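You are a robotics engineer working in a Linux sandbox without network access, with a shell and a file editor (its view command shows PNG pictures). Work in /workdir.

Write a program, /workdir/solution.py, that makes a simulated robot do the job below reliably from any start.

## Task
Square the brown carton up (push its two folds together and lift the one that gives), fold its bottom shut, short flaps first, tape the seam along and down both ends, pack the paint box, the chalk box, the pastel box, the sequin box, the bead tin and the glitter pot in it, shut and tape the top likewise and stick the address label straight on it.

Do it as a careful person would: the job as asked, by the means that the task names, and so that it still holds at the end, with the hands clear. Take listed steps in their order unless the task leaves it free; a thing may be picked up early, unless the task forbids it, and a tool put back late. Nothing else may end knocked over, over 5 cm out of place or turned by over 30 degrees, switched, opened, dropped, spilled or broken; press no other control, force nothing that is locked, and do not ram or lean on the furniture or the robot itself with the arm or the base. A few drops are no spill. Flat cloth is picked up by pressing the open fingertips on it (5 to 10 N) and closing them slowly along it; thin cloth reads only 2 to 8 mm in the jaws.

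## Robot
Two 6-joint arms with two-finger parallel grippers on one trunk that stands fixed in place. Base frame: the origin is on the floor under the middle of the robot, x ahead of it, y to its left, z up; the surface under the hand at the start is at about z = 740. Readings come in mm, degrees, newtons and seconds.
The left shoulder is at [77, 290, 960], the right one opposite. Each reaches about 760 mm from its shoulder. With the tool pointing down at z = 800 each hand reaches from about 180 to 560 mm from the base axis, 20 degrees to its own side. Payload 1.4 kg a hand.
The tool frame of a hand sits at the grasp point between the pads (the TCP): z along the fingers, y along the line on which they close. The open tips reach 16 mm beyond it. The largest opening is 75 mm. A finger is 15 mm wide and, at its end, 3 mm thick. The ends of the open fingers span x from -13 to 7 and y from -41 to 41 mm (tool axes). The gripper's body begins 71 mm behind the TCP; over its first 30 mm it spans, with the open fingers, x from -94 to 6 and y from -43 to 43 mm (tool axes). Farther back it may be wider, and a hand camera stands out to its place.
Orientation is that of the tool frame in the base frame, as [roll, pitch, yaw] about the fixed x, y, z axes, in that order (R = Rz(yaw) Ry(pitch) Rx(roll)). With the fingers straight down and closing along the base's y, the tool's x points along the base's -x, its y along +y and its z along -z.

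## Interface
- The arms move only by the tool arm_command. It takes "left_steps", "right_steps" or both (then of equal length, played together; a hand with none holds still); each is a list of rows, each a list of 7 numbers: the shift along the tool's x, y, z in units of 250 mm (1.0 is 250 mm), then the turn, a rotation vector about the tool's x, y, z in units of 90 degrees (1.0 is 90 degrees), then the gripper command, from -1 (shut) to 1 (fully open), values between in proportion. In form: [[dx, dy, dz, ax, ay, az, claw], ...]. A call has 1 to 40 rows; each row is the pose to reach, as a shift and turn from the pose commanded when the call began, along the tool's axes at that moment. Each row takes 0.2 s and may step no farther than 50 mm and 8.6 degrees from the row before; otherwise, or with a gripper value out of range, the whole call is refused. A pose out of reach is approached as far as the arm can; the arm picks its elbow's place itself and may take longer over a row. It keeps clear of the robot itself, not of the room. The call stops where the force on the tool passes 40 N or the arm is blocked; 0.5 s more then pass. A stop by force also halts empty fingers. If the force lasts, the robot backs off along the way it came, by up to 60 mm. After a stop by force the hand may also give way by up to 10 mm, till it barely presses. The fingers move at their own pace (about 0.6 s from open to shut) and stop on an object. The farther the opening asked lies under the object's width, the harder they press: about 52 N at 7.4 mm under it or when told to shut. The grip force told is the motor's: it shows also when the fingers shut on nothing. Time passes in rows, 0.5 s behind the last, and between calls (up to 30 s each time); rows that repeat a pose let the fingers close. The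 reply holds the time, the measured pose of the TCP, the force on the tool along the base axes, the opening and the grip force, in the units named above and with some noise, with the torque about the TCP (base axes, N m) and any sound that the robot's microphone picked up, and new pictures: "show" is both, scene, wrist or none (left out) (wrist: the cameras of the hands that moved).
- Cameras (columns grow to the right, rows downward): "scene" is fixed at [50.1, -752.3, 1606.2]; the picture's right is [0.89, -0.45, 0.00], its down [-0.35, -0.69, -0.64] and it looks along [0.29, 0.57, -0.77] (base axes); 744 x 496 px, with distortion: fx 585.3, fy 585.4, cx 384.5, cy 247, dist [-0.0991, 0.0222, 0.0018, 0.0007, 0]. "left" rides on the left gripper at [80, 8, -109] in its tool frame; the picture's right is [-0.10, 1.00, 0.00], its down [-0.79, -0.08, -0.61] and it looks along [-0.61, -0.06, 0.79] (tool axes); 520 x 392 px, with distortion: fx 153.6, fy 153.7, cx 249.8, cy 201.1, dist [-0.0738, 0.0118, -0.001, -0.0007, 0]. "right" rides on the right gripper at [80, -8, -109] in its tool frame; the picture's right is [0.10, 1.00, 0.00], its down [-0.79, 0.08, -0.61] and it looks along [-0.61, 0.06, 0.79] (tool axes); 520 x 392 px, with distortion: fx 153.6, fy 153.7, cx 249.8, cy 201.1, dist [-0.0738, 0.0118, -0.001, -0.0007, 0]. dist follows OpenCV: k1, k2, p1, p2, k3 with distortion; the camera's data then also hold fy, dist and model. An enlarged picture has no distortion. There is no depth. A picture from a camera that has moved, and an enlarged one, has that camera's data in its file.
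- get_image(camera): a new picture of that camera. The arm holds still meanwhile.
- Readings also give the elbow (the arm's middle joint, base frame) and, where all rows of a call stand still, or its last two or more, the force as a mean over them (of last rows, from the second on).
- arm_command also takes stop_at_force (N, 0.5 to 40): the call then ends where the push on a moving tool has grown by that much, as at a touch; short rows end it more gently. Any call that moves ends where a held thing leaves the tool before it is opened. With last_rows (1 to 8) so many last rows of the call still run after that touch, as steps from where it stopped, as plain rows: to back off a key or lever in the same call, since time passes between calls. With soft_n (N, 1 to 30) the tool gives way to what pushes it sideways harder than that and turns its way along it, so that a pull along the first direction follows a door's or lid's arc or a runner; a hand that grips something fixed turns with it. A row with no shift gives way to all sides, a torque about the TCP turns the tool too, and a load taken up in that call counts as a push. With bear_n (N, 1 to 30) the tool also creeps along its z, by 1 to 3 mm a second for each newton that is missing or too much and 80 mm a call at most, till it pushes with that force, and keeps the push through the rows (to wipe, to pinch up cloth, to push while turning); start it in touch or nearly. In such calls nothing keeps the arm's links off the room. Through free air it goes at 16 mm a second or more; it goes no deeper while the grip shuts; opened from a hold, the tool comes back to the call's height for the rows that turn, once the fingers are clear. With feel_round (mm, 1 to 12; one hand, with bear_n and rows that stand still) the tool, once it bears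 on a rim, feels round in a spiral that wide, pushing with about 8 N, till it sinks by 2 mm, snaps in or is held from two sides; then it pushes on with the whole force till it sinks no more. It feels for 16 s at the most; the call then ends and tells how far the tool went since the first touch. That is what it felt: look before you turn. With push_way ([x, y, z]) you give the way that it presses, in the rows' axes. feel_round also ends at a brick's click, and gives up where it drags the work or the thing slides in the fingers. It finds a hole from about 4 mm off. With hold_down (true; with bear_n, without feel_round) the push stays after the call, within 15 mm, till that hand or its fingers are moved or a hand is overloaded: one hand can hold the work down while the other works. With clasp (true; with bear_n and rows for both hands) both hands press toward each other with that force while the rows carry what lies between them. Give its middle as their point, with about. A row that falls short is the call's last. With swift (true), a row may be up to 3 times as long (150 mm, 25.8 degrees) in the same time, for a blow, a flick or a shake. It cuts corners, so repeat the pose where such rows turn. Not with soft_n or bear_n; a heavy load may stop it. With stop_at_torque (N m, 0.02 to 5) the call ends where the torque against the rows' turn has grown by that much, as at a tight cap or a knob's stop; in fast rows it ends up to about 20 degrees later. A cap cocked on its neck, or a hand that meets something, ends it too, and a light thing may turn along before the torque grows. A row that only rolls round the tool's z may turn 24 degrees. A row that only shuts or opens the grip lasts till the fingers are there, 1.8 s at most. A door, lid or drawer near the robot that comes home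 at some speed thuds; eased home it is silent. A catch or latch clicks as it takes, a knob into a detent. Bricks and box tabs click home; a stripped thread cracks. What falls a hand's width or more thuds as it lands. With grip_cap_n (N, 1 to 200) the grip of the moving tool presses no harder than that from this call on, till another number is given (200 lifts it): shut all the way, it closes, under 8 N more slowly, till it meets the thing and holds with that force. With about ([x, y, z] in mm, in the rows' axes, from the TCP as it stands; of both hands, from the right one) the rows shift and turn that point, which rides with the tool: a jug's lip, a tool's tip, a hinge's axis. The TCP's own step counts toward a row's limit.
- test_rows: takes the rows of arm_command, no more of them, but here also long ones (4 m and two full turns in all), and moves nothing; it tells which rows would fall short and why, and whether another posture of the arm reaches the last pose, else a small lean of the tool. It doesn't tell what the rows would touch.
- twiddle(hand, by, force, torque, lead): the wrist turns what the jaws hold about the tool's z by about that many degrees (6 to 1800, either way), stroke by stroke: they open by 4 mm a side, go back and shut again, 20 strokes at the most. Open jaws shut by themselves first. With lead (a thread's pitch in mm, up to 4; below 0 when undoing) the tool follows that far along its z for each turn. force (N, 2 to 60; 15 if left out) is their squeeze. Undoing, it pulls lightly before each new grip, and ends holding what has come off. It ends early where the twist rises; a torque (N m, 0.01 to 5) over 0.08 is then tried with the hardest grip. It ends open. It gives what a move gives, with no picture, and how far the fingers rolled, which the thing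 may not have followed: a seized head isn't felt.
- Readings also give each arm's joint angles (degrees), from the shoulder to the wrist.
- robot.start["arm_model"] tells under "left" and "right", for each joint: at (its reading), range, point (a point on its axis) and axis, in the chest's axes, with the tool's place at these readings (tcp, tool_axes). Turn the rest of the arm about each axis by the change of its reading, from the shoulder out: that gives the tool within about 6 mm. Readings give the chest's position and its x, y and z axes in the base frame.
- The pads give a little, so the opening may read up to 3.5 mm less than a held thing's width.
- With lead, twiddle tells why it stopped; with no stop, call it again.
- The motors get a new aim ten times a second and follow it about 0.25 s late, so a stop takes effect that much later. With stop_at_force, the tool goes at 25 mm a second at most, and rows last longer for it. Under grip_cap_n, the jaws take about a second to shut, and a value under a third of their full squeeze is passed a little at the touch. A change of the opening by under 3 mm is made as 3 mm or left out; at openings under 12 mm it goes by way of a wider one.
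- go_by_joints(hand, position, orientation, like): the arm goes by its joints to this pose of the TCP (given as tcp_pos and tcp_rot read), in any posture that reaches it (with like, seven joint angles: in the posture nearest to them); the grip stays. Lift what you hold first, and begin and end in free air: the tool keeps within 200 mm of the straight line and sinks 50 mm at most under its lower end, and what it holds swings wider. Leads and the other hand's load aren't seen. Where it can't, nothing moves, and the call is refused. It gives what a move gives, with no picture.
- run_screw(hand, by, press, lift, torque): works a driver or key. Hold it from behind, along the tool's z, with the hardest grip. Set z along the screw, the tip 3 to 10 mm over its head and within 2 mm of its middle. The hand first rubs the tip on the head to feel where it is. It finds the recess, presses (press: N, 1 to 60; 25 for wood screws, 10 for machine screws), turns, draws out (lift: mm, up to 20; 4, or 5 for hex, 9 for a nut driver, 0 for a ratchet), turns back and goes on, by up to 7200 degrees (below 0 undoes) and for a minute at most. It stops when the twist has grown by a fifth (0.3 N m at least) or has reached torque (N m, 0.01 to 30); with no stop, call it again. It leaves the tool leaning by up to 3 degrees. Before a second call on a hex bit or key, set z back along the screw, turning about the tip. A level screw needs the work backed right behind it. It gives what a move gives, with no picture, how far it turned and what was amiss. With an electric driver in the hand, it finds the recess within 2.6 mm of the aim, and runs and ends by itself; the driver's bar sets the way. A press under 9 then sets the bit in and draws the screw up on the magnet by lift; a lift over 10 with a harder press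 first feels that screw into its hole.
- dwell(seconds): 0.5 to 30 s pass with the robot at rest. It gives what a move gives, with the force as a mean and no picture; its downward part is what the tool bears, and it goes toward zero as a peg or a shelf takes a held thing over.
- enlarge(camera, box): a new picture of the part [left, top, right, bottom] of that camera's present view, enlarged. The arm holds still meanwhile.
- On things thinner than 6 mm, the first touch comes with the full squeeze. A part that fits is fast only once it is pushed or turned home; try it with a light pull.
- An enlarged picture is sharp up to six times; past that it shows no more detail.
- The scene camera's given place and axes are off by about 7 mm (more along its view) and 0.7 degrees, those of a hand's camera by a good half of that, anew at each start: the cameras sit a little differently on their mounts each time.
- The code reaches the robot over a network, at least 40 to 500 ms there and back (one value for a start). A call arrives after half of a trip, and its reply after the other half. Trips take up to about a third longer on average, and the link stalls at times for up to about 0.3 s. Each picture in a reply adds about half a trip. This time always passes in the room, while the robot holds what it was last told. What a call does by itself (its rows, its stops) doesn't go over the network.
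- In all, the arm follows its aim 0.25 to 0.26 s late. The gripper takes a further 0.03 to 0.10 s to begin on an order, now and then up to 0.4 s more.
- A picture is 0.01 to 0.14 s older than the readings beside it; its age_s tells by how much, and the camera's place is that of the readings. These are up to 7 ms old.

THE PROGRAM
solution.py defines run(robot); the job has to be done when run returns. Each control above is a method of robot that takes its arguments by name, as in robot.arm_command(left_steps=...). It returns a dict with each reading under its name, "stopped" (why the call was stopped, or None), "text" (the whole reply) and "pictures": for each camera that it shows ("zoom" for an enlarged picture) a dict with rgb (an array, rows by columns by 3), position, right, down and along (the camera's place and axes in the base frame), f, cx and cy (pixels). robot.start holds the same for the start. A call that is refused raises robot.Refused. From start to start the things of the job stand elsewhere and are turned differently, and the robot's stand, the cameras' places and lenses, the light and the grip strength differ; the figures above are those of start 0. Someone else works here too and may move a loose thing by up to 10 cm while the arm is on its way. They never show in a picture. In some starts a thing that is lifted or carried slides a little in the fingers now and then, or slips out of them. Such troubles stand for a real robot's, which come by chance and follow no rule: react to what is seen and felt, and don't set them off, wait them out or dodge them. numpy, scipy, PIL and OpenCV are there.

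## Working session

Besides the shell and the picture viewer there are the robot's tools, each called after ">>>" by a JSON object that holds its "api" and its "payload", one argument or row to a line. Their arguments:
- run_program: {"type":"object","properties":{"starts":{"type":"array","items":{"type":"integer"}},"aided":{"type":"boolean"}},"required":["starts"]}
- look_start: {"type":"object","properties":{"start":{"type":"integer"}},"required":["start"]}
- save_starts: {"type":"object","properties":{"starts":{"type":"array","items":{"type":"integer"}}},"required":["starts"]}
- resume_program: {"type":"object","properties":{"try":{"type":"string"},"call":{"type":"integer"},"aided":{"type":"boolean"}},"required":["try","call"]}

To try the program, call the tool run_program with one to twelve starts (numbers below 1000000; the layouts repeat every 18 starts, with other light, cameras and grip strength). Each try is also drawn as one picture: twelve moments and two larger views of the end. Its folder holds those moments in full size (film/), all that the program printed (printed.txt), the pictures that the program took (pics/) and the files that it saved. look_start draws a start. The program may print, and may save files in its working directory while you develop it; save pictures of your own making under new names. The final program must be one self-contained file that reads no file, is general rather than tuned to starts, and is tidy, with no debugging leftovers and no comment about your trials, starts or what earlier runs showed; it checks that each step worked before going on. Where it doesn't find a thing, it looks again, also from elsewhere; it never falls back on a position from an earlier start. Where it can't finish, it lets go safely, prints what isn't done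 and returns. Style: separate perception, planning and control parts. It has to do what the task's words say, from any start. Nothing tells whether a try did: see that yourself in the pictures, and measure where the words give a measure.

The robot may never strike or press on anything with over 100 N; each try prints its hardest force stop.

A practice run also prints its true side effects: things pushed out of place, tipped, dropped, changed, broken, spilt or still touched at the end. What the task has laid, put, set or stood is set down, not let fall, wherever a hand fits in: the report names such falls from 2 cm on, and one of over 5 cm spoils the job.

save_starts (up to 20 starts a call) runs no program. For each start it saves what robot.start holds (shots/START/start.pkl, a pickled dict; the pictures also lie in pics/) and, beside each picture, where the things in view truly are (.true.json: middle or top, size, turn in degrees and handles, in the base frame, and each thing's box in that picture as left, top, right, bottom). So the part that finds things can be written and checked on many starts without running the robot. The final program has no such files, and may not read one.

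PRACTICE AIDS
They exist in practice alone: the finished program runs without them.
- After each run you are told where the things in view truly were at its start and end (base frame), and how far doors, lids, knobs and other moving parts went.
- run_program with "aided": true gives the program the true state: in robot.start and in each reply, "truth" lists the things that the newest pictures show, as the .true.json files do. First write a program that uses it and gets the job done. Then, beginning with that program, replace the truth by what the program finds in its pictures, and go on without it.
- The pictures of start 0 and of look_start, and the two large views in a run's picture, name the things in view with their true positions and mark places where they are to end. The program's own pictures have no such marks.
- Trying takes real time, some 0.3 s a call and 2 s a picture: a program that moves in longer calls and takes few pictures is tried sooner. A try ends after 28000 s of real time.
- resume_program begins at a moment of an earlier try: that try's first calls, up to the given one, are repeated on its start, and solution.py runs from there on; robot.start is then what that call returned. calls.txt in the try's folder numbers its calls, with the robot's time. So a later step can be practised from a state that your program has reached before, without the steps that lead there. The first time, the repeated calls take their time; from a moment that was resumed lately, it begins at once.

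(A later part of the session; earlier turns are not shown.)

```bash
cd /workdir && cat m/e_plan2.py
```

```text
def blend(knots, marks, places):
    """Knots (stack, knot, value), given at `marks`, interpolated at `places`."""
    return np.einsum('kw,nkc->nwc', [np.interp(places, marks, one) for one in np.eye(len(marks))], knots)


def grid(xs, ys, zs):
    return np.array(list(itertools.product(xs, ys, zs)), float)


def clearance(points, boxes):
    """The least distance from the points of each shape in a stack to any of the boxes."""
    return np.min([box.distance(points).min(-1) for box in boxes], 0)


# ------------------------------------------------------------------------------------------- squaring the carton up
FLAT, AJAR = 6.0, 22.0  # the shears under which the tube counts as flat, and under which it has to be lifted by its fold
FOLD_GIVES, MOST_TRAILING = 26.0, 143.0  # N that open the flat tube; mm by which an arm may trail its command
STOP_UNTIL = 104.0  # the shear up to which the left fold is held


def strongest_push(frames):
    """N with which the right arm can push the fold of a tube at these frames, before it trails its command too far."""
    tools = np.reshape(frames, (-1, 4, 4)) @ tip_at(vec(0, -LENGTH / 2 - WIDTH, 25), leaning(vec(6, 15, 0)))
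    q, room = inverse('right', tools)
    trailing = gap(forward('right', q + joint_give('right', q, Path.through(tools, FOLD_GIVES * frames[..., :3, 1]).wrenches)), tools)[0]
    return np.reshape(FOLD_GIVES * MOST_TRAILING / trailing + np.minimum(room - 6, 0), frames.shape[:-2])


def squaring_room(planner, frames):
    """The margins that a tube at these frames leaves for being squared up: at the robot's trunk, to the left hand and to the right arm."""
    corners = grid((-ON_FLAPS, ON_FLAPS), (-LENGTH / 2 - WIDTH + 10, LENGTH / 2 + WIDTH * 0.72), (0,))
    trunk = apply_each(frames, corners)[..., 0].min(-1) - TRUNK_BOXES[0].corners()[..., 0].max()
    balls = hand_balls(0)
    centres = apply_each(frames @ tip_at(vec(0, LENGTH / 2 + 4, 0), leaning(vec(8, -45, -5))), balls[:, :3])
    hand = np.min([(box.distance(centres) - balls[:, 3]).min(-1) for box in planner.boxes(['gun', 'carton'])], 0)
    return np.array([trunk - 3, 1.5 * (hand + 2), 8 * (strongest_push(frames) - FOLD_GIVES)])


def plan_tube_place(planner, tube):
    """The nearest place where the tube has room to be squared up, and to which it can be slid past the other things."""
    boxes = planner.boxes(['gun', 'carton'])
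    here, face = flat_place(tube.frame), grid(np.linspace(-ON_FLAPS, ON_FLAPS, 10), np.linspace(-LENGTH / 2 - WIDTH, LENGTH / 2, 14), (5,))

    def merit(p):
        halfway, there = (clearance(apply_each(lying(here + share * (p - here)), face), boxes) for share in (0.5, 1))
        rooms = np.minimum([*squaring_room(planner, lying(p)), halfway, there], 24)
        return 2 * rooms.sum(0) + 0.3 * np.minimum(there, 50) - 0.2 * norm((p - here) * (1, 1, 4))

    return lying(search(merit, here, vec(45, 30, 8), 8)[0])


def plan_stop(planner, tube, upright):
    """The left tips over the table next to the left fold, on it, and out of the leaning tube's way.

    The flat tube gives only if `upright` tips meet it between its two layers, so their foremost corner is to be at that height.
    """
    points = vec(0, LENGTH / 2 + 4, 0) + vec(0, (25, 0, 40), (70, 0, 50))

    def cost(poses):
        corners = rotate(inv(tube.frame) @ poses[:, :1], TIP_CORNERS)
        foremost = np.exp(-corners[..., 1])
        return 3 * np.abs((foremost * corners[..., 2]).sum(-1) / foremost.sum(-1) - corners[..., 2].min(-1) - 2.6) * upright

    def build(p):
        return tube.frame @ tip_at(points, leaning(p[:, None]))

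    gauge = planner.gauge('left', 0, touching=True, boxes=tube._replace(shear=60 if upright else 90).boxes(), other=None)
    return planner.solve(gauge, build, (8, -32 if upright else -48, 0), (14, 6 if upright else 4, 18), 'hold the left fold', cost)[1]


def plan_lift(planner, tube, force):
    """The right tips over the table, on it, at the right fold, and then lifting that along its arc: poses, and forces from the fold on.

    The push grows to `force` with the fold just off the table. From there on it presses along the wall and keeps the tube down.
    """
    flat = tube.shear < FLAT
    shears = np.minimum((2 if flat else tube.shear) + vec(0, 7, 7, 7, 7, 13, 22, 32, 44, 58, 72, 86, 100), 102)
    folds = vec(0, -LENGTH / 2 - WIDTH * cos(shears), WIDTH * sin(shears) - (0 if flat else 6))
    points = np.vstack([vec(0, folds[0, 1] + vec(-30, -14), (folds[0, 2] + 55, 0)), folds])
    along = np.minimum(vec(9, 9, 18, force - 4, force, 19, 12, 9, 8, 8, 8, 8, 8), force if flat else 8)
    opening = np.interp(shears, (9, 25, 90), (1, 2.5, 3.5))
    forces = along[:, None] * vec(0, cos(shears), -sin(shears)) + opening[:, None] * vec(0, sin(shears), cos(shears))
    gauge = planner.gauge('right', 0, touching=True, without=['carton'], other=None)
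    poses = planner.solve(gauge, lambda p: tube.frame @ tip_at(points, leaning(p[:, None])), (5, 15, 0), (14, 2, 8), 'lift the right fold')[1]
    return poses, rotate(tube.frame, forces)


def plan_shear(planner, tube, shears, opening):
    """The right tips coming up to the right wall and pushing it through these angles: poses and forces.

    Past square, open fingers lie astride the wall's upper crease and press the tube onto the table, so that it cannot slide.
    """
    shears = np.r_[shears[0], shears[0], shears]
    pitch = np.maximum(shears / 2, 25)
    below = np.clip(opening / 2 / sin(shears / 2), 18, 48)
    points = apply(Tube(tube.frame, shears).short_wall(-1), vec(0, below - WIDTH, -3))
    points += rotate(tube.frame, vec(0, sin(pitch), cos(pitch)) * opening / 2)
    points[:2] += rotate(tube.frame, ((0, -60, 50), (0, -35, 0)))
    down_the_wall = np.interp(shears, (96, STOP_UNTIL, 137), (0, 12, 6))[:, None] * vec(0, cos(shears), -sin(shears))
    forces = rotate(tube.frame, (opening > 0) * (down_the_wall + np.interp(shears, (60, 100), (0, 4))[:, None] * vec(0, sin(shears), cos(shears))))

    def build(p):
        return tip_at(points, tube.frame[:3, :3] @ leaning(vec(8, 90 - pitch, 0) + blend(p.reshape(-1, 2, 3), (40, 140), shears)))

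    gauge = planner.gauge('right', opening, touching=True, without=['carton'], other=None)
    return planner.solve(gauge, build, np.zeros(6), (14, 6, 12, 12, 2, 6), 'push the right wall')[1], forces


# ------------------------------------------------------------------------------------- carrying between both hands
def plan_clasp(planner, hand, frames, rolls, half, spin, carton_at):
    """One hand's poses for carrying the carton between the fingertips, with a way in before and a way out behind.

    `frames` are level, midway between the tips and with y through them; the tips turn about that line by `rolls`.
    They keep their grip only while the fingers are nearly level.
    """
    s, ends = SIDE[hand], np.r_[0, 0, np.arange(len(frames)), -1, -1]
    frames, rolls = frames[ends], np.asarray(rolls, float)[ends]
    away = np.zeros((len(ends), 3))
    away[[0, 1, -2, -1]] = ((0, 50 * s, 60), (0, 25 * s, 0), (0, 25 * s, 0), (0, 50 * s, 60))
    places = np.clip(np.arange(len(ends)) - 2, 0, len(ends) - 5) / (len(ends) - 5)

    def build(p):
        ahead = sin(blend(p[:, 1:, None], np.linspace(0, 1, 4), places)[..., 0])
        fingers = unit(vec(ahead, -s * np.sqrt(1 - ahead ** 2), -0.235))
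        swing = np.cross(-s * EY, fingers)
        swing = from_rotvec((unit(swing) * np.degrees(np.arcsin(norm(swing)))[..., None]).reshape(-1, 3)).reshape(*ahead.shape, 3, 3)
        return frames @ tip_at(s * half * EY + away, swing @ aim(-s * EY, rotate(rot(EY, p[:, :1] + rolls), -EX)))

    gauge = planner.gauge(hand, 0, touching=True, without=['carton'], boxes=carton_at(frames, rolls), other=None)
    return planner.solve(gauge, build, (spin, 12, 12, 12, 12), (25, 13, 13, 13, 13), 'clasp the carton')[1]


# --------------------------------------------------------------------------------------------------- the flaps
def crease_torque(angles):
    """N mm that it takes to fold a flap on."""
    return np.interp(angles, (0, 15, 90, 150), (0, 240, 360, 370))


def plan_fold(planner, hand, carton, k, angles):
    """A hand coming up to flap k and folding it through these angles, and the forces for that."""
    angles = np.r_[angles[0], angles[0], angles]
    radii, side = np.interp(angles, (0, 90, 140), (68, 61, 58)), carton.side(k)
    flaps = carton.flap(k, angles)
    points = apply(flaps, vec(0, 4, radii))
    points[:2] += rotate(side, ((0, 35, 60), (0, 16, 4)))
    inward = heading(-side[:3, 1])
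    nominal = vec(0.5 * inward - 35 * SIDE[hand], np.interp(angles, (0, 90, 150), (22, 48, 72)), 0)
    middle = -(WIDTH if k % 2 else LENGTH) / 2
    others_half = Box.spanning(side, (-130, middle - 80, 0), (130, middle + 9, 220))
    others = [carton.flap_box(j) for j in range(4) if j % 2 != k % 2] + [others_half]

    def build(p):
        return tip_at(points, tool_axes(nominal + blend(p.reshape(-1, 3, 3), (0, 75, 150), angles)))

    gauge = planner.gauge(hand, 0, touching=True, without=['carton'], boxes=carton.wall_boxes() + others + [carton.flap_box(k, angles)], other=None)
    poses = planner.solve(gauge, build, np.zeros(9), (16, 9, 25) * 3, 'fold a flap')[1]
    return poses, -flaps[:, :3, 1] * (crease_torque(angles) / radii)[:, None]


def plan_pinch(planner, hand, moving, k, along, other=None):
    """How a hand pinches the upright long flap k of a moving carton, near this place along the seam.

    Gives the merit of that, and the poses: above the flap, on it along the way, and above it.
    """
    above, options = vec(60, *np.zeros(len(moving.frame) - 2), 60), []
    gauge = planner.gauge(hand, 40, touching=True, without=['carton'], boxes=moving.boxes(), other=other)
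    for way in (0, 180):
        def build(p, way=way):
            return raised(moving.flap(k) @ pose(vec(np.clip(p[:, :1], -100, 100), 0, FLAP - 10), leaning(vec(p[:, 1:], 0, way))), above)

        best, margin = planner.choose(gauge, build, (along * (2 - k), 0), (40, 20))
        options.append((min(margin, 12) - 0.05 * norm(best - (along * (2 - k), 0)), build(best[None])[0]))
    return max(options, key=lambda option: option[0])


def plan_turn(planner, carton, goal):
    """A hand that takes the carton to this frame by a long flap, and its poses."""
    moving = carton._replace(frame=between(carton.frame, goal, np.r_[0, np.linspace(0, 1, 7), 1]))
    options = [(*plan_pinch(planner, hand, moving, k, 0), hand) for hand, k in itertools.product(HANDS, (1, 3))]
    merit, poses, hand = max(options, key=lambda option: option[0])
    if merit < -5:
        raise Trouble('neither arm has room to turn the carton')
    return hand, poses


def plan_unskew(planner, carton, overshoot):
    """Both hands' poses as each holds a long flap and they shear the carton past square and back to it."""
    skews = carton.skew * vec(1, 1, 0.5, 0, 0, 0, 0) - np.sign(carton.skew) * overshoot * vec(0, 0, 0, 0, 1, 0, 0)
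    moving, options = carton._replace(frame=np.tile(carton.frame, (len(skews), 1, 1)), skew=skews), []
    for k in (1, 3):
        merit, left = plan_pinch(planner, 'left', moving, k, 70)
        second_merit, right = plan_pinch(planner, 'right', moving, 4 - k, -70, left)
        options.append((min(merit, second_merit), {'left': left, 'right': right}))
    merit, plans = max(options, key=lambda option: option[0])
    if merit < -8:
        raise Trouble('the arms have no room to square the standing carton')
    return plans


def plan_seam_hold(planner, carton, first):
    """The left hand's open fingers over both long flaps, then pressing them from the angle `first` to flat; with openings and forces."""
    angles = np.r_[first, np.linspace(first, 90, 6)]
    radius = max(70.0, (WIDTH / 2 + 3 - FULL_OPENING / 2) / sin(first))
    radii = np.interp(angles, (first, 90), (radius, 70))
    points = apply(inv(carton.frame) @ carton.flap(3, angles), vec(0, 4, radii))
    openings = np.minimum(2 * points[:, 0], FULL_OPENING)
    points = vec(0, 10, points[:, 2] + 45 * (np.arange(7) == 0))

    def build(p):
        return carton.frame @ tip_at(points, tool_axes(vec(p[:, :1], blend(p[:, 1:, None], (45, 90), angles)[..., 0], 0)))

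    gauge = planner.gauge('left', FULL_OPENING, touching=True, without=['carton'], boxes=carton.wall_boxes(), other=None)
    poses = planner.solve(gauge, build, (-88, 50, 60), (3, 6, 6), 'hold the seam')[1]
    return poses, openings, 2 * crease_torque(angles) * 1.1 / radii * sin(angles)


def plan_press(planner, hand, frame, points, angles, other=None, without=()):
    """Closed fingertips that reach these points of a frame, and the places above them, in one posture near `angles`."""
    points = np.asarray(points, float)
    places = np.concatenate([points + 35 * EZ, points])
    gauge = planner.gauge(hand, 0, touching=True, without=without, other=other)
    poses = planner.solve(gauge, lambda p: frame @ tip_at(places, tool_axes(p[:, None])), angles, (20, 6, 30), 'press on the carton', least=-12)[1]
    return poses[len(points):]


def plan_tube_drag(planner, tube, goal):
    """Both hands' poses with their tips on the flat tube, on its way to this frame."""
    frames = between(tube.frame, goal, np.linspace(0, 1, 7))
    left = plan_press(planner, 'left', pose(), apply(frames, (70, 30, 9)), (-60, 55, 0), None, ['carton'])
    return {'left': left, 'right': plan_press(planner, 'right', pose(), apply(frames, (70, -170, 11)), (45, 55, 0), left, ['carton'])}


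# ------------------------------------------------------------------------------------------------------ the tape gun
TAPING_GRIP, TURNING_GRIP = vec(-192, -2, 3, 180), vec(-190, -2, 10, 0)
UPRIGHT, LEANING = 88.0, 40.0  # the handle's slope at the first and at the last end of the seam
DOWN_THE_ENDS = 48.0


def gun_load(grip):
    local = inv(gun_grip(grip))
    return Load(np.column_stack([apply_each(local, GUN_BALLS[:, :3]), GUN_BALLS[:, 3]]), apply(local, GUN_CENTRE), GUN_WEIGHT, 22.0)


def taping_pose(carton, y, z, slope):
    """The gun's frame with its roller across the seam at y, z from the middle of the carton's top."""
    x = -vec(0, cos(slope), sin(slope))
    return carton.frame @ pose(vec(0, y, carton.top + np.asarray(z, float)), aim(np.broadcast_to(-EX, x.shape), x))


def slope_at(y):
    return np.interp(y, (-76, 95), (UPRIGHT, LEANING))


def taping_yaw(carton, station):
    """How the carton has to stand for the gun to pass between the left arm and the robot's trunk."""
    return 47.0 if carton.middle == ON_FLAPS else float(np.interp(station[0], (390, 425), (32, 39)))


def plan_gun_grasp(planner, gun, grip):
    """The easiest grip near this one for the lying gun, and the margin that it leaves."""
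    def build(p):
        return raised(gun @ gun_grip(grip + p * (0, 0, 1, 0))[:, None], vec(70, 0))

    best, margin = planner.choose(planner.gauge('right', 50, touching=True, without=['gun'], other=None), build, (0,), (1.5,), rounds=2)
    return grip + best * vec(0, 0, 1, 0), margin


def plan_gun_place(planner, gun, keep_clear):
    """A place near this one where the lying gun can be taken with either grip."""
    gauge = planner.gauge('right', 50, touching=True, without=['gun', 'carton'], other=None)
    boxes = keep_clear + planner.boxes(['gun', 'carton'])
    handle, balls = pose((TAPING_GRIP[0], 32.5, 0)), GUN_BALLS[:, :3]
    rightmost = apply_each(gun, balls)[:, 1].min()

    def frames(p):
        return lying(p, GUN_LYING) @ inv(handle)

    def build(p):
        return raised(frames(p)[:, None] @ gun_grip([TAPING_GRIP, TURNING_GRIP] * 2), vec(0, 0, 70, 70))

    def cost(poses):
        points = apply_each(poses[:, 0] @ inv(gun_grip(TAPING_GRIP)), balls)
        free = np.min([(box.distance(points) - GUN_BALLS[:, 3]).min(-1) for box in boxes], 0)
        return np.maximum(25 - free, 0) + 0.5 * np.maximum(rightmost - 70 - points[..., 1].min(-1), 0)

    here = flat_place(gun @ handle)
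    return frames(planner.solve(gauge, build, here + (0, 0, 25), (40, 40, 30), 'turn the tape gun', cost, 0)[0])


def plan_gun_pull(planner, gun):
    """The right tips on the hub of the lying gun, as they slide it to a free place at which its handle is within reach."""
    shifts = grid(range(-165, 166, 30), range(-75, 196, 30), (0,))
    frames = shifted(gun, shifts)
    room = inverse('right', raised(frames @ gun_grip(TURNING_GRIP), 70))[1]
    free = clearance(apply_each(frames, GUN_BALLS[:, :3]), planner.boxes(['gun']))
    shift = shifts[np.argmax(5 * np.minimum(room, 12) + np.minimum(free, 70) - 0.3 * norm(shifts))]
    points = place_of(gun @ HUB) + np.outer(np.linspace(0, 1, 9), shift)
    return plan_press(planner, 'right', pose(), points, (heading(points[0] - shoulder('right')), 65, 0), None, ['gun'])


# ---------------------------------------------------------------------------------------------------- the goods
# The goods go in two piles, to either side of the seam and clear of the short flaps' swing.
PILES = {1: ('paint box', 'sequin box', 'bead tin'), -1: ('chalk box', 'pastel box', 'glitter pot')}
Pick = namedtuple('Pick', 'here there grip width margin')  # the tool at both ends and in the good's frame; the width it holds


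def packed_pose(carton, good, tilt=0.0):
    """Where a good belongs in the carton; tilted inward about its lower edge, it leaves the hand room at the wall."""
    side, names = next((side, names) for side, names in PILES.items() if good.name in names)
    below = names[:names.index(good.name)]
    height = 2 * CARD + sum(other.size[2] for other in GOODS if other.name in below)
    edge = pose(side * good.size[1] / 2 * EY)
    return carton.frame @ level_pose(side * (37 - len(below)), 0, height, 90) @ turned(edge, EX, -side * tilt) @ inv(edge)


def good_load(good, pick):
    length, width, height = good.size
    centres = vec(np.linspace(-1, 1, 3) * (length - width + 20) / 2, 0, height / 2)
    return Load(np.column_stack([apply_each(inv(pick.grip), centres), np.full(3, width / 2 + 2)]), np.zeros(3), 0.6, pick.width)


def plan_pick(planner, good, frame, destination, freely=False):
    """How the left hand takes a good to its destination.

    A box may be taken either way round and a round good from any side; the fingers lean only along the faces that they hold.
    With `freely` they may lean far, and a little sideways, which tips the good as they shut; and it may land turned.
    """
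    length, width, height = good.size
    options = []
    for here, there in itertools.product(range(0, 360, 90 if good.round or (freely and length < 65) else 180), (0, 180)):
        across = length if here % 180 else width
        slide = 0 if good.round or here % 180 else (length - 45) / 3

        def grips(p, here=here, across=across, slide=slide):
            sideways = np.clip(p[..., 4], -12, 12) * freely
            tips = np.maximum(0.3 * height, 3 + (across + 20) / 2 * np.abs(sin(sideways)))
            point = vec(np.clip(p[..., 0], -slide, slide), 0, FINGERTIP[2] + tips)
            return [level_pose(0, 0, 0, here + good.round * p[..., 2])] + [pose(point, leaning(vec(p[..., 1], s, 0))) for s in (sideways, 0)]

        def build(p, there=there, grips=grips):
            turn, taken, held = grips(p)
            start, end = frame @ turn @ taken, turned(destination, EZ, there + p[:, 3]) @ held
            return np.stack([start, backed(start, 70), end, raised(end, 60 if freely else 35)], 1)

        gauge = planner.gauge('left', across + 14, touching=True, without=[good.name, 'packed'], other=None)
        best, margin = planner.choose(gauge, build, np.zeros(5), (8, 30, 30, 50, 4) if freely else (8, 6, 30, 2, 1), rounds=5)
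        (turn, _, held), poses = grips(best), build(best[None])[0]
        options.append(Pick(*poses[[0, 2]], turn @ held, across, min(margin, 3 * planner.reach('left', poses))))
    return max(options, key=lambda pick: min(pick.margin, 6) - 5 * norm(pick.here[:2, 2]))


def plan_way_in(planner, pick, carton):
    """Poses from over the upright flaps down to just over the good's place; high up, the hand has to lean outward."""
    heights = np.linspace(TABLE + carton.middle + ON_FLAPS + 22 - (pick.there @ inv(pick.grip))[2, 3], 30, 7)
    outward = unit(place_of(pick.there)[:2] - shoulder('left')[:2])

    def build(p):
        knots = np.concatenate([np.zeros((len(p), 1, 4)), p.reshape(-1, 2, 4)], 1)
        k = blend(knots, heights[[-1, 3, 0]], heights)
        return pose(place_of(pick.there) + vec(k[..., 0], k[..., 1], heights), rot(EY, -k[..., 2]) @ rot(EX, k[..., 3]) @ pick.there[:3, :3])

    centre = np.r_[0, 0, 6 * outward, 0, 0, 18 * outward]
    return planner.solve(planner.gauge('left', pick.width + 7, other=None), build, centre, (10, 10, 6, 6, 20, 20, 12, 12), 'reach into the carton', least=-10)[1]


# ---------------------------------------------------------------------------------------------------- the label
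LABEL_FROM_SEAM, LABELLING_YAW, LABEL_PINCH = 41.0, -25.0, -53.0
LAYING = vec((-43, -43, -46, -51), (95, 45, 30, 15), (5, 5, 10, 24))  # the tool's x, z and pitch as the label comes down


def label_tool(label, x, z, pitch, roll):
    """The right tool lying on its side, in line with the label."""
    return label @ pose(vec(x, 0, z), tool_axes(vec(0, pitch, roll)))


def label_load(roll):
    centres = vec((-20, 15, 15, 45, 45), (0, 20, -20, 20, -20), (0, -10, -10, -28, -28))
    return Load(np.column_stack([apply_each(inv(label_tool(pose(), LABEL_PINCH, 0, 0, roll)), centres), np.full(5, 22)]), np.zeros(3), 0.01, 0.0)


def labelling_place(station, label):
    """Where the carton leaves the right hand room at the feeder."""
    return level_pose(station[0], max(station[1], label[1, 3] + 300, -60), TABLE, LABELLING_YAW)


def label_place(carton, side=1):
    """Where the label belongs: along the seam, on the far flap. Side -1 is the near flap."""
    return carton.frame @ level_pose(side * LABEL_FROM_SEAM, 0, carton.top, 90)


def plan_label_pinch(planner, label, place):
    """The right hand's roll, and its poses: before the label's free end, at it, and with the label lifted off."""
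    options = []
    for roll in (90, -90):
        def build(p, roll=roll):
            pitch = np.clip(p, 3, 35)
            back = vec(50, 0, 0)
            return label_tool(label, LABEL_PINCH - back * cos(pitch), back * sin(pitch) + vec(0, 0, 70), pitch, roll)

        gauge = planner.gauge('right', 30, touching=True, without=['feeder'], other=None)
        best, margin = planner.choose(gauge, build, (8,), (12,), rounds=3)
        room = inverse('right', label_tool(place, *LAYING.T, roll))[1].min() - planner.ROOM
        options.append((min(margin, room, 6) - 0.1 * best[0], roll, build(best[None])[0]))
    merit, roll, poses = max(options, key=lambda option: option[0])
    if merit < -9:
        raise Trouble('the right arm has no room to take the label')
    return roll, poses


# ------------------------------------------------------------------------------------------------- places to work at
def plan_station(planner, sheet):
    """Where the carton is to stand while it is worked on."""
    places = vec(min(sheet[0, 3] - 148, 425), np.arange(-120, -39, 10), TABLE + 10)
    goods = [box for good in GOODS for box in planner.obstacles[good.name]]
    free = np.minimum(clearance(places[:, None], goods), 185) + 0.5 * np.minimum(clearance(places[:, None], planner.obstacles['gun']), 300)
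    return places[np.argmax(free - 0.1 * np.abs(places[:, 1] + 100)), :2]


def packing_place(station, sheet):
    """The station, or a place nearer to the robot, where the left hand reaches upright into the carton."""
    x, y, _ = shoulder('left')
    return vec(np.clip(x + np.sqrt(485 ** 2 - (y - station[1]) ** 2), sheet[0, 3] - 330, station[0]), station[1])


def plan_aside(planner, carton, point):
    """A free place near the standing carton that is farther from this point."""
    frames = shifted(carton.frame, grid(range(-30, 61, 15), range(-75, 1, 15), (0,)))
    shell = grid((-WIDTH / 2, 0, WIDTH / 2), np.linspace(-LENGTH / 2, LENGTH / 2, 5), (10, 100, 190))
    free = clearance(apply_each(frames, shell), planner.boxes(['carton', 'packed']) + TRUNK_BOXES)
    return frames[np.argmax(5 * np.minimum(free, 25) + norm(place_of(frames) - point))]


def plan_staging(planner, good):
    """A free place near the left arm for a good that lies too far away to be taken upright."""
    places = np.array([(x, y, TABLE + 10) for x in range(330, 520, 20) for y in range(130, 400, 20)], float)
    free = clearance(places[:, None], planner.boxes([good.name]))
    place = places[np.argmax(np.minimum(free, 110) - 0.1 * norm(places[:, :2] - (430, 270)))]
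    return level_pose(*place[:2], TABLE, 0)
```

```bash
cd /workdir && sed -n 1,330p m/d_see.py
```

```text
# ==================================================================================================== perception
def camera_pose(picture):
    return pose(picture['position'], aim(picture['along'], picture['right']))


def camera_matrix(picture):
    return np.array([[picture['f'], 0, picture['cx']], [0, picture.get('fy', picture['f']), picture['cy']], [0, 0, 1.0]])


class Lens:
    """A hand camera's mount and optics, and the tint that white has in it."""

    def __init__(self, picture, tool):
        self.mount, self.matrix = inv(tool) @ camera_pose(picture), camera_matrix(picture)
        self.distortion = np.asarray(picture.get('dist', np.zeros(5)), float)
        self.size, self.white = np.array(np.shape(picture['rgb'])[1::-1], float), np.zeros(2)

    def box_around(self, points):
        """The part of the picture that holds these points of the tool frame."""
        rays = apply_each(inv(self.mount), points)
        rays = np.clip(rays / np.maximum(rays[:, 2:], 1), -2, 2) * (1, 1, 0) + EZ
        pixels = cv2.projectPoints(rays, np.zeros(3), np.zeros(3), self.matrix, self.distortion)[0][:, 0]
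        half = self.size / 2 * np.clip((np.ptp(pixels, axis=0) / self.size).max(), 1 / 6, 1)
        middle = np.clip((pixels.min(0) + pixels.max(0)) / 2, half, self.size - half)
        return [int(round(v)) for v in (*(middle - half), *(middle + half))]


class View:
    """An enlarged picture with its camera's true pose. `screens` are balls around the robot's parts that may hide things."""

    def __init__(self, picture, hand, lens, calibration, screens):
        self.rgb, self.matrix, self.hand = np.asarray(picture['rgb'], np.uint8), camera_matrix(picture), hand
        self.mount, self.white, self.screens = lens.mount, lens.white, screens
        self.q = inverse(hand, camera_pose(picture) @ inv(lens.mount))[0]
        self.sag = Calibration.sag(hand, self.q)
        self.pose = calibration.tool(hand, self.q, self.sag) @ calibration.mounts[hand] @ self.mount

    def project(self, points, camera=None):
        camera = self.pose if camera is None else camera
        local = (points - place_of(camera)) @ camera[:3, :3]
        return local[..., :2] / np.maximum(local[..., 2:], 5) * self.matrix.diagonal()[:2] + self.matrix[:2, 2]

    def on_plane(self, pixels, plane, camera=None):
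        """Where the rays of these pixels meet the x-y plane of a frame."""
        camera = self.pose if camera is None else camera
        xy = (np.asarray(pixels, float) - self.matrix[:2, 2]) / self.matrix.diagonal()[:2]
        rays, normal = rotate(camera, vec(xy[..., 0], xy[..., 1], 1)), plane[:3, 2]
        return place_of(camera) + rays * ((place_of(plane) - place_of(camera)) @ normal / (rays @ normal))[..., None]

    def flattened(self, image, plane, low, high, step=1.0):
        """The image as it lies on the x-y plane of a frame; columns go along x."""
        x, y = np.meshgrid(np.arange(low[0], high[0], step), np.arange(low[1], high[1], step))
        pixels = self.project(apply(plane, vec(x, y, 0))).astype(np.float32)
        return cv2.remap(image, pixels, None, cv2.INTER_LINEAR)

    def paint(self, canvas, solids, value, scale=1.0):
        """Fills the outlines of convex solids, each given by its corners."""
        for corners in solids:
            fill(canvas, self.fixed_point(corners, scale), value)
        return canvas

    def fixed_point(self, points, scale):
        return np.clip(((self.project(points) + 0.5) * scale - 0.5) * 16, -1e5, 1e5).round().astype(np.int32)

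    def in_sight(self, hiders=()):
        """1 where neither the robot nor one of these solids stands in the picture, else 0."""
        plate = apply_each(TRUNK_BOXES[0].frame, LATTICE * (TRUNK_BOXES[0].half + 4))
        local = apply_each(inv(self.pose), plate)
        balls = [centre + radius * BALL for centres, radii in self.screens for centre, radius in zip(centres, radii + 2)]
        ahead = [solid for solid in balls + list(hiders) if (apply_each(inv(self.pose), solid)[:, 2] > 5).all()]
        ahead += [part for part in [plate[local[:, 2] > 0.2 * norm(local)]] if len(part)]
        return self.paint(np.ones(self.rgb.shape[:2], np.float32), ahead, 0)


LATTICE = np.array(list(itertools.product(np.linspace(-1, 1, 13), np.linspace(-1, 1, 35), (-1, 1))))
BALL = unit(np.array([p for p in itertools.product((-1, 0, 1), repeat=3) if any(p)], float))


def fill(canvas, pixels, value):
    cv2.fillConvexPoly(canvas, cv2.convexHull(pixels), value, shift=4)


def blurred(image, sigma):
    return cv2.GaussianBlur(image, (0, 0), sigma)


class Evidence:
    """A picture's say on where a thing is: above 0 in pixels that look like it, below in those that do not."""

    def __init__(self, view, image, hiders=(), scale=0.5):
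        self.view, self.scale, seen = view, scale, view.in_sight(hiders)
        self.image, self.seen = (cv2.resize(layer, None, fx=scale, fy=scale, interpolation=cv2.INTER_AREA)
                                 for layer in (image.astype(np.float32) * seen, seen))

    def area(self, solids):
        """The pixels that one shape would cover in a picture without borders."""
        pixels = [self.view.fixed_point(corners[0], 0.25) for corners in solids]
        low = np.concatenate(pixels).min(0)
        canvas = np.zeros(np.minimum((np.concatenate(pixels).max(0) - low)[::-1] // 16 + 2, 1500), np.uint8)
        for outline in pixels:
            fill(canvas, outline - low, 1)
        return 16.0 * np.count_nonzero(canvas)

    def sums(self, solids, image=None):
        """The evidence within each of a stack of shapes; a shape is a list of convex solids."""
        image = (self.image if image is None else image).ravel()
        pixels = [self.view.fixed_point(corners, self.scale) for corners in solids]
        canvas, sums = np.zeros_like(self.image), []
        for shape in zip(*pixels):
            canvas.fill(0)
            for outline in shape:
                fill(canvas, outline, 1)
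            sums.append(canvas.ravel() @ image)
        return np.array(sums) / self.scale ** 2


def covering(evidences, shape):
    """The merit of parameters: the evidence that their shape covers."""
    def merit(tried):
        solids = shape(tried)
        return sum(e.sums(solids) for e in evidences)
    return merit


def likeliest(tried, merits, apart, most):
    """The best of the tried parameters, no two of them with their first two closer than `apart`."""
    chosen = []
    for candidate in tried[np.argsort(-merits)]:
        if all(norm(candidate[:2] - other[:2]) >= apart for other in chosen):
            chosen.append(candidate)
            if len(chosen) == most:
                break
    return chosen


# ---------------------------------------------------------------------------------- the sheet and the calibration
def brighter_than_around(view, sigma):
    """Stands out at the rim of white paper, whatever is printed on it."""
    paper = cv2.morphologyEx(blurred(view.rgb[..., 2].astype(np.float32), 0.8), cv2.MORPH_CLOSE, np.ones((31, 31) if sigma > 4 else (5, 5)))
    light = np.log(paper + 20)
    return np.clip((light - blurred(light, sigma)) / 0.06, -1, 1)


def find_sheet(view):
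    """The sheet's frame as this view has it, and the share of its outline that was seen."""
    levels = [(Evidence(view, brighter_than_around(view, sigma), scale=scale), spread) for sigma, scale, spread in (
        (14, 0.25, (15, 15, 12, 3, 4, 2.5)), (6, 0.5, (6, 5, 5, 2, 2, 1)), (2.5, 1, (1.5, 1, 1, 0.5, 0.5, 0.2)))]

    def plane(p):
        middle = pose(SHEET_HEIGHT / 2 * EY)
        return sheet_plane(p[..., 0], p[..., 1], 0) @ middle @ pose(p[..., 2:3] * EY, from_rotvec(p[..., 3:])) @ inv(middle)

    def shape(p):
        return [sheet_corners(plane(p))]

    def refined(p):
        for evidence, spread in levels:
            p, _ = search(covering([evidence], shape), p, spread, 11, 96)
        corners = view.project(sheet_corners(plane(p)))
        rim = np.concatenate([np.linspace(corners[k - 1], corners[k], 20) for k in range(4)])
        inward = 2.5 * unit(corners.mean(0) - rim)
        inner, outer = (cv2.remap(evidence.image, (rim + d)[None].astype(np.float32), None, cv2.INTER_LINEAR) for d in (inward, -inward))
        return plane(p), float(np.mean(inner - outer > 0.5))

    places = np.array([(x, y, up, 0, 0, 0) for x in range(440, 800, 25) for y in range(-320, 220, 20) for up in (-30, 0, 30)], float)
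    found = []
    for place in likeliest(places, levels[0][0].sums(shape(places)), 35, 8):
        found.append(refined(place))
        if found[-1][1] > 0.9:
            break
    return max(found, key=lambda f: f[1])


class SheetPrint:
    """The print on the sheet, taken from one view, as a target that other views are measured against."""
    PATCH, BORDER = 22, 70

    def __init__(self, view, plane):
        self.low = vec(-SHEET_WIDTH / 2, 0) - self.BORDER
        self.high = vec(SHEET_WIDTH / 2, SHEET_HEIGHT) + self.BORDER
        self.image, seen = self.flat(view, plane)
        inside = np.zeros(self.image.shape, np.uint8)
        inside[self.BORDER + self.PATCH:-self.BORDER - self.PATCH, self.BORDER + self.PATCH:-self.BORDER - self.PATCH] = 1
        self.spots = cv2.goodFeaturesToTrack(self.image, 70, 0.03, 24, mask=inside & seen, blockSize=25)[:, 0].astype(int)

    def flat(self, view, plane):
        grey = cv2.cvtColor(view.rgb, cv2.COLOR_RGB2GRAY).astype(np.float32)
        image, seen = (view.flattened(layer, plane, self.low, self.high) for layer in (grey, view.in_sight()))
        return blurred(image, 1.5), cv2.erode((seen > 0.99).astype(np.uint8), np.ones((2 * self.PATCH + 1,) * 2))

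    def shifts(self, view, plane, reach):
        """For the spots that the view shows: their numbers, and their places on the plane."""
        (image, seen), r, found = self.flat(view, plane), self.PATCH, []
        for k, (x, y) in enumerate(self.spots):
            area = image[y - r - reach:y + r + reach + 1, x - r - reach:x + r + reach + 1]
            match = cv2.matchTemplate(area, self.image[y - r:y + r + 1, x - r:x + r + 1], cv2.TM_CCOEFF_NORMED)
            _, best, _, (i, j) = cv2.minMaxLoc(match)
            if best > 0.85 and 0 < min(i, j) and max(i, j) < 2 * reach and seen[y + j - reach, x + i - reach]:
                found.append((k, x + i - reach + summit(match[j, i - 1:i + 2]), y + j - reach + summit(match[j - 1:j + 2, i])))
        found = np.reshape(found, (-1, 3))
        return found[:, 0].astype(int), vec(*(found[:, 1:] + self.low).T, 0)

    def sighting(self, view, plane):
        """Points of the sheet with the pixels at which the view shows them, or None."""
        for reach, tolerance in ((self.BORDER - 5, 5.0), (8, 1.5)):
            numbers, places = self.shifts(view, plane, reach)
            if len(numbers) < 10:
                return None
            points, pixels = vec(*(self.spots[numbers] + self.low).T, 0), view.project(apply(plane, places))
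            _, agree = cv2.findHomography(points[:, :2], places[:, :2], cv2.RANSAC, tolerance)
            if agree is None or agree.sum() < 10:
                return None
            points, pixels = points[agree[:, 0] > 0], pixels[agree[:, 0] > 0]
            moved = least_squares(lambda p: (view.project(apply(plane @ pose(p[:3], from_rotvec(p[3:])), points)) - pixels).ravel(), np.zeros(6)).x
            plane = plane @ pose(moved[:3], from_rotvec(moved[3:]))
        return view, points, pixels


def summit(three):
    """Where a parabola through three values peaks, from the middle one."""
    return 0.5 * (three[0] - three[2]) / min(three[0] - 2 * three[1] + three[2], -1e-9)


def calibrate(sightings, plane):
    """The robot's errors and the sheet's frame that explain all sightings best, and the error left, in pixels."""
    sheet_spread = vec(60, 60, 10, 0.15, 0.5)  # x, y, yaw, lean, z
    print_spread = np.full(8, 0.7)  # how far the print's corners may be off
    play = np.tile(vec(0.06, 0.04, 0.04, 0.08, 0.12, 0.15), len(sightings))  # of the joints, from view to view
    spreads = [Calibration.SPREAD, sheet_spread, print_spread, play]
    start = vec(*place_of(plane)[:2], heading(-plane[:3, 2]), SHEET_LEAN, SHEET_FOOT)
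    views = [view for view, _, _ in sightings]
    q, sag, hands = (np.array([getattr(view, name) for view in views]) for name in ('q', 'sag', 'hand'))
    mounts = np.array([view.mount for view in views])

    def parts(x):
        errors, sheet, stretch, slips = np.split(x * np.concatenate(spreads), np.cumsum([len(s) for s in spreads[:-1]]))
        return Calibration(errors), sheet_plane(*(start + sheet)), np.pad(stretch.reshape(4, 2), ((0, 0), (0, 1))), slips.reshape(-1, 6)

    def misses(x):
        calibration, sheet, stretch, slips = parts(x)
        cameras, out = np.zeros(mounts.shape), []
        for hand in HANDS:
            own = hands == hand
            cameras[own] = calibration.tool(hand, q[own], (sag + slips)[own]) @ calibration.mounts[hand] @ mounts[own]
        for (view, points, pixels), camera in zip(sightings, cameras):
            u, v = points[:, :1] / SHEET_WIDTH + 0.5, points[:, 1:2] / SHEET_HEIGHT
            true = points + np.hstack([(1 - u) * (1 - v), u * (1 - v), u * v, (1 - u) * v]) @ stretch
            out.append(view.project(apply_each(sheet, true), camera) - pixels)
        return np.concatenate(out).ravel()

    x = least_squares(lambda x: np.r_[misses(x) / 0.5, x], np.zeros(sum(map(len, spreads))), method='lm', ftol=1e-4).x
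    return (*parts(x)[:2], float(np.sqrt(np.mean(misses(x) ** 2))))


def paper_white(sightings):
    """The tint of the sheet's paper in these sightings."""
    paper = []
    for view, _, pixels in sightings:
        inside = np.zeros(view.rgb.shape[:2], np.uint8)
        fill(inside, (16 * pixels).astype(np.int32), 1)
        paper.append(view.rgb[(inside > 0) & (view.rgb.max(-1) < 253)])
    paper = np.concatenate(paper).astype(np.float32)
    return np.median(tint_of(paper[paper.sum(-1) >= np.percentile(paper.sum(-1), 60)]), 0)


# --------------------------------------------------------------------------------------------------------- colours
CARDBOARD, TAPE_ROLL, RED = (0.185, -0.28), (0.38, -0.76), (0.92, -0.1)


def tint_of(rgb):
    """Red and blue against green, whatever the brightness."""
    logs = np.log(rgb + 8)
    return logs[..., ::2] - logs[..., 1:2]


class Colours:
    """What the pixels of a view look like; each answer runs from -1 (no) to 1 (yes)."""

    def __init__(self, view):
        rgb = blurred(view.rgb.astype(np.float32), 0.8)
        self.tint, self.light = cv2.medianBlur(tint_of(rgb), 3) - view.white.astype(np.float32), rgb.mean(-1)
        self.grey = np.clip((0.11 - norm(self.tint - np.float32((0, 0.02)))) / 0.03, -1, 1)
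        greys = self.light[(self.grey > 0) & (self.light > 0.55 * np.median(self.light))]
        self.table_light = np.percentile(greys, 50) if greys.size > 500 else np.median(self.light)

    def depth(self, tint):
        """How many times this tint each pixel has."""
        return self.tint @ np.float32(np.divide(tint, np.dot(tint, tint)))

    def like(self, tint, palest=0.4, deepest=3.0, degrees=14):
        along, across = self.depth(tint), np.abs(self.depth((-tint[1], tint[0])))
        margins = [(along - palest) / 0.15, (deepest - along) / 0.15, (np.radians(degrees) * along - across) / 0.05, (self.light - 22) / 6]
        return np.clip(np.minimum.reduce(margins), -1, 1)

    def cardboard(self, taped=False):
        return self.like(CARDBOARD, 0.55, 3.2 if taped else 2.1, 15)

    def white(self):
        return np.minimum(np.clip((0.3 - norm(self.tint)) / 0.05, -1, 1), np.clip((self.light / self.table_light - 1.25) / 0.08, -1, 1))

    def dark(self):
        return np.minimum(np.clip((0.12 - self.tint[..., 0]) / 0.05, -1, 1), np.clip((0.5 - self.light / self.table_light) / 0.1, -1, 1))

    def table(self):
        return np.minimum.reduce([self.grey, -self.white(), -self.dark()])


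def lying(p, height=0.0):
    return level_pose(p[..., 0], p[..., 1], TABLE + height, p[..., 2])


def flat_place(frame):
    return vec(*place_of(frame)[:2], yaw_of(frame))


Found = namedtuple('Found', 'value agreement shown')  # agreement with the pictures, -1 to 1; share of the shape in them


def locate(views, terms, starts, spread, hiders=(), sweeps=(), pull=0.0):
    """The parameters that fit the views best, searched for near the likeliest of `starts`.

    Each term is a function that marks pixels of a view, and one that gives the shape which should cover them.
    `sweeps` names parameters with all the values to try for them; `pull` holds parameters near those of the first start.
    """
    starts, spread = np.atleast_2d(starts).astype(float), np.asarray(spread, float)
    images = [[marks(view) for view in views] for marks, _ in terms]
    rough, fine = ([[Evidence(view, image, hiders, scale) for view, image in zip(views, some)] for some in images] for scale in (0.25, 0.75))

    def merit_by(evidences):
        merits = [covering(some, shape) for some, (_, shape) in zip(evidences, terms)]
```

```bash
cd /workdir && sed -n 258,292p m/h_job.py; cat m/c_things.py
```

```text
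            self.fold((0, 2), 149)
            self.see_carton()
            if self.carton.flaps[[0, 2]].min() > 70:
                return
        raise Trouble('the short flaps do not stay down')

    def fold_long_flaps(self):
        self.obstacles['packed'] = []
        for _ in range(4):
            self.see_carton(low='left')
            if self.carton.flaps[[1, 3]].min() > 43:
                return
            if self.carton.flaps[[1, 3]].max() < 25:
                self.turn_to(level_pose(*self.station, TABLE, taping_yaw(self.carton, self.station)))
            self.fold((3, 1), 90)
        raise Trouble('the long flaps do not stay bent')

    # ------------------------------------------------------------------------------------------------ the tape gun
    def reach_gun(self):
        """Looks for the gun, and pulls it nearer if its handle lies out of reach."""
        for _ in range(3):
            self.see_gun()
            if max(plan_gun_grasp(self.planner, self.gun, grip)[1] for grip in (TAPING_GRIP, TURNING_GRIP)) > -6:
                return
            self.gun_home = self.gun if self.gun_home is None else self.gun_home
            self.drag({'right': plan_gun_pull(self.planner, self.gun)})
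        raise Trouble('the tape gun lies out of reach')

    def take_gun(self, nominal):
        """Grips the lying gun by its handle and lifts it."""
        for _ in range(3):
            self.grip = plan_gun_grasp(self.planner, self.gun, nominal)[0]
            grasp = self.gun @ gun_grip(self.grip)
            self.go('right', raised(grasp, vec(70, 0)), 52)
            found = find_gun([self.rig.look('right', outline(gun_boxes(self.gun)))], self.gun)
# ========================================================================================= the things of the job
TABLE = 740.0
LENGTH, WIDTH, WALL, FLAP, CARD = 240.0, 170.0, 101.0, 85.0, 3.5  # the carton, between its creases
SHEET_WIDTH, SHEET_HEIGHT, SHEET_LEAN, SHEET_FOOT = 420.0, 297.0, 30.0, TABLE + 1


def sheet_plane(x, y, yaw, lean=SHEET_LEAN, z=SHEET_FOOT):
    """The instruction sheet's frame: from the middle of its foot, x to the right, y up the sheet, z out of it."""
    return pose(vec(x, y, z), rot(EZ, yaw) @ rot(EY, lean) @ aim(-EX, -EY))


def sheet_corners(plane):
    return apply_each(plane, vec((-0.5, 0.5, 0.5, -0.5), (0, 0, 1, 1), 0) * (SHEET_WIDTH, SHEET_HEIGHT, 0))


def sheet_boxes(plane):
    """The sheet with its prop, and the room's wall behind it."""
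    wall = place_of(plane)[0] + 190
    return [Box.spanning(plane, (-SHEET_WIDTH / 2, 0, -120), (SHEET_WIDTH / 2, SHEET_HEIGHT, 2)),
            Box.spanning(pose(), (wall, -1500, 0), (wall + 500, 1500, 2000))]


# ---------------------------------------------------------------------------------------------------- the carton
LONG_HINGE, SHORT_HINGE = 51.5, 47.5  # from the walls' middle to the creases of the long and the short flaps
ON_FLAPS, ON_BOTTOM = LONG_HINGE + FLAP, LONG_HINGE + CARD / 2  # height of the walls' middle over the table


class Tube(namedtuple('Tube', 'frame shear')):
    """The carton lying on a long wall, flat (shear 0) to square (90). The frame is under that wall's middle, x along the tube."""

    def short_wall(self, side):
        """From its lower fold the wall runs along -y."""
        return self.frame @ pose(vec(0, side * LENGTH / 2, CARD / 2 + CARD * cos(self.shear) * (side > 0)), rot(EX, -self.shear))

    def boxes(self):
        long, short = vec(LONG_HINGE + FLAP, LENGTH / 2, CARD / 2), vec(SHORT_HINGE + FLAP, WIDTH / 2, CARD / 2)
        left, right = (self.short_wall(side) @ pose(-WIDTH / 2 * EY) for side in (1, -1))
        roof = pose(apply(left, -WIDTH / 2 * EY), self.frame[..., :3, :3]) @ pose(-LENGTH / 2 * EY)
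        return [Box(raised(self.frame, CARD / 2), long), Box(roof, long), Box(left, short), Box(right, short)]


class Carton(namedtuple('Carton', 'frame middle flaps skew', defaults=[0.0])):
    """The carton standing. The frame is on the table, y along the seam; `middle` is the height of the walls' middle.

    Sides are numbered 0 to 3: +y (short), -x (long), -y (short), +x (long). `flaps` are the upper flaps' angles, 0 upright.
    `skew` is how far the short walls are turned from square.
    """

    @property
    def top(self):
        return self.middle + LONG_HINGE + CARD / 2

    def side(self, k):
        """The frame at the middle of a side's upper crease: y outward, z up."""
        if k % 2:
            return self.frame @ level_pose((k - 2) * WIDTH / 2 * cos(self.skew), (k - 2) * WIDTH / 2 * sin(self.skew), self.middle + LONG_HINGE, 90 * k)
        return self.frame @ level_pose(0, (1 - k) * LENGTH / 2, self.middle + SHORT_HINGE, 90 * k + self.skew)

    def flap(self, k, angle=None):
        """The frame at a flap's crease: y out of its outer face, z toward its edge."""
        return turned(self.side(k), EX, self.flaps[..., k] if angle is None else angle)

    def flap_box(self, k, angle=None):
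        half = (LENGTH if k % 2 else WIDTH - 8) / 2 - 1
        return Box.spanning(self.flap(k, angle), (-half, -CARD / 2, 0), (half, CARD / 2, FLAP))

    def wall_boxes(self):
        halves = [(LENGTH if k % 2 else WIDTH) / 2 + CARD / 2 for k in range(4)]
        walls = [Box.spanning(self.side(k), (-h, -CARD / 2, -self.middle - (LONG_HINGE if k % 2 else SHORT_HINGE)), (h, CARD / 2, 0))
                 for k, h in enumerate(halves)]
        return walls + [Box.spanning(self.frame, (-WIDTH / 2, -LENGTH / 2, 0), (WIDTH / 2, LENGTH / 2, 2 * CARD))] * (self.middle < ON_FLAPS)

    def boxes(self):
        return self.wall_boxes() + [self.flap_box(k) for k in range(4)]

    def facing(self, yaw):
        """The same carton, described by whichever of its two frames is nearer to this yaw."""
        if abs(wrap(yaw_of(self.frame) - yaw)) <= 90:
            return self
        return self._replace(frame=turned(self.frame, EZ, 180), flaps=np.roll(self.flaps, 2))


# ------------------------------------------------------------------------------- the goods, the gun and the label
def drum(frame, radius, low, high):
    """Corners of a cylinder about a frame's z."""
    angles = np.arange(0, 360, 15)[:, None]
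    return apply_each(frame, vec(radius * cos(angles), radius * sin(angles), vec(low, high)).reshape(-1, 3))


class Good(namedtuple('Good', 'name size round tint')):
    """One of the things to be packed. Its frame is under its middle, x along its length."""

    def box(self, frame):
        return Box(raised(frame, self.size[2] / 2), vec(*self.size) / 2)

    def solid(self, frame):
        return drum(frame, self.size[1] / 2, 0, self.size[2]) if self.round else self.box(frame).corners()


GOODS = [Good('paint box', (90, 45, 28), False, (-0.6, -0.45)), Good('chalk box', (85, 52, 22), False, (-0.5, 0.46)),
         Good('pastel box', (75, 48, 20), False, (0.56, -0.75)), Good('sequin box', (60, 45, 24), False, (0.36, 0.56)),
         Good('bead tin', (52, 52, 24), True, (0.16, -1.1)), Good('glitter pot', (42, 42, 32), True, (0.48, 0.24))]

# The gun's frame is at the roller's middle: x from the handle to the roller, y toward the roll, z along the roller.
GUN_LYING, ROLLER, TAPE_WIDTH = 29.0, 12.0, 50.0  # the frame's height when it lies; the roller's radius
ROLL, ROLL_RADIUS, HUB, HUB_RADIUS = pose((-107, 60, 0)), 53.5, pose((-107, 60, 26)), 35.0
HANDLE = ((-294, 22, -15), (-169, 43, 15))
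GUN_CENTRE, GUN_WEIGHT = vec(-110, 42, -4), 3.7
GUN_BALLS = np.array([(0, 0, z, 13) for z in (-17, 0, 17)] + [(-30, 20, z, 17) for z in (-15, 12)]
                     + [(-107 + 30 * cos(a), 60 + 30 * sin(a), 0, 32) for a in range(0, 360, 45)]
                     + [(x, 32.5, 0, 18) for x in range(-280, -170, 25)], float)


def gun_grip(p):
    """The tool in the gun's frame, from its place along and across the handle, its lean to the roller and its turn."""
    p = np.asarray(p, float)
    return pose(vec(p[..., 0], 32.5, p[..., 1]), leaning(vec(p[..., 2], 0, p[..., 3])))


def gun_boxes(frame):
    return [Box.spanning(frame, *span) for span in (HANDLE, ((-160, 22, -29), (-53, 95, 27)), ((-143, 5, -29), (-70, 112, 27)),
                                                    ((-60, -12, -29), (12, 40, 27)))]


# The label's frame is at its middle, x along its length and away from the end that stands out over the feeder.
LABEL_LENGTH, LABEL_WIDTH, FEEDER_HEIGHT = 114.0, 76.0, 75.0


def label_corners(frame):
    return apply_each(frame, vec((-1, 1, 1, -1), (-1, -1, 1, 1), 0) * (LABEL_LENGTH / 2, LABEL_WIDTH / 2, 0))


def label_thirds(frame, droops):
    """The corners of the thirds of a label that is held by one end; each third droops from the one before by one of these angles."""
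    third, hinge, corners = LABEL_LENGTH / 3, frame @ pose(-LABEL_LENGTH / 2 * EX), []
    for droop in np.moveaxis(droops, -1, 0):
        hinge = turned(hinge, EY, droop)
        corners.append(apply_each(hinge, vec((0, 1, 1, 0), (-1, -1, 1, 1), 0) * (third, LABEL_WIDTH / 2, 0)))
        hinge = hinge @ pose(third * EX)
    return corners


def feeder_box(label):
    return Box.spanning(label, (-27, -60, -FEEDER_HEIGHT), (91, 60, -1))
```

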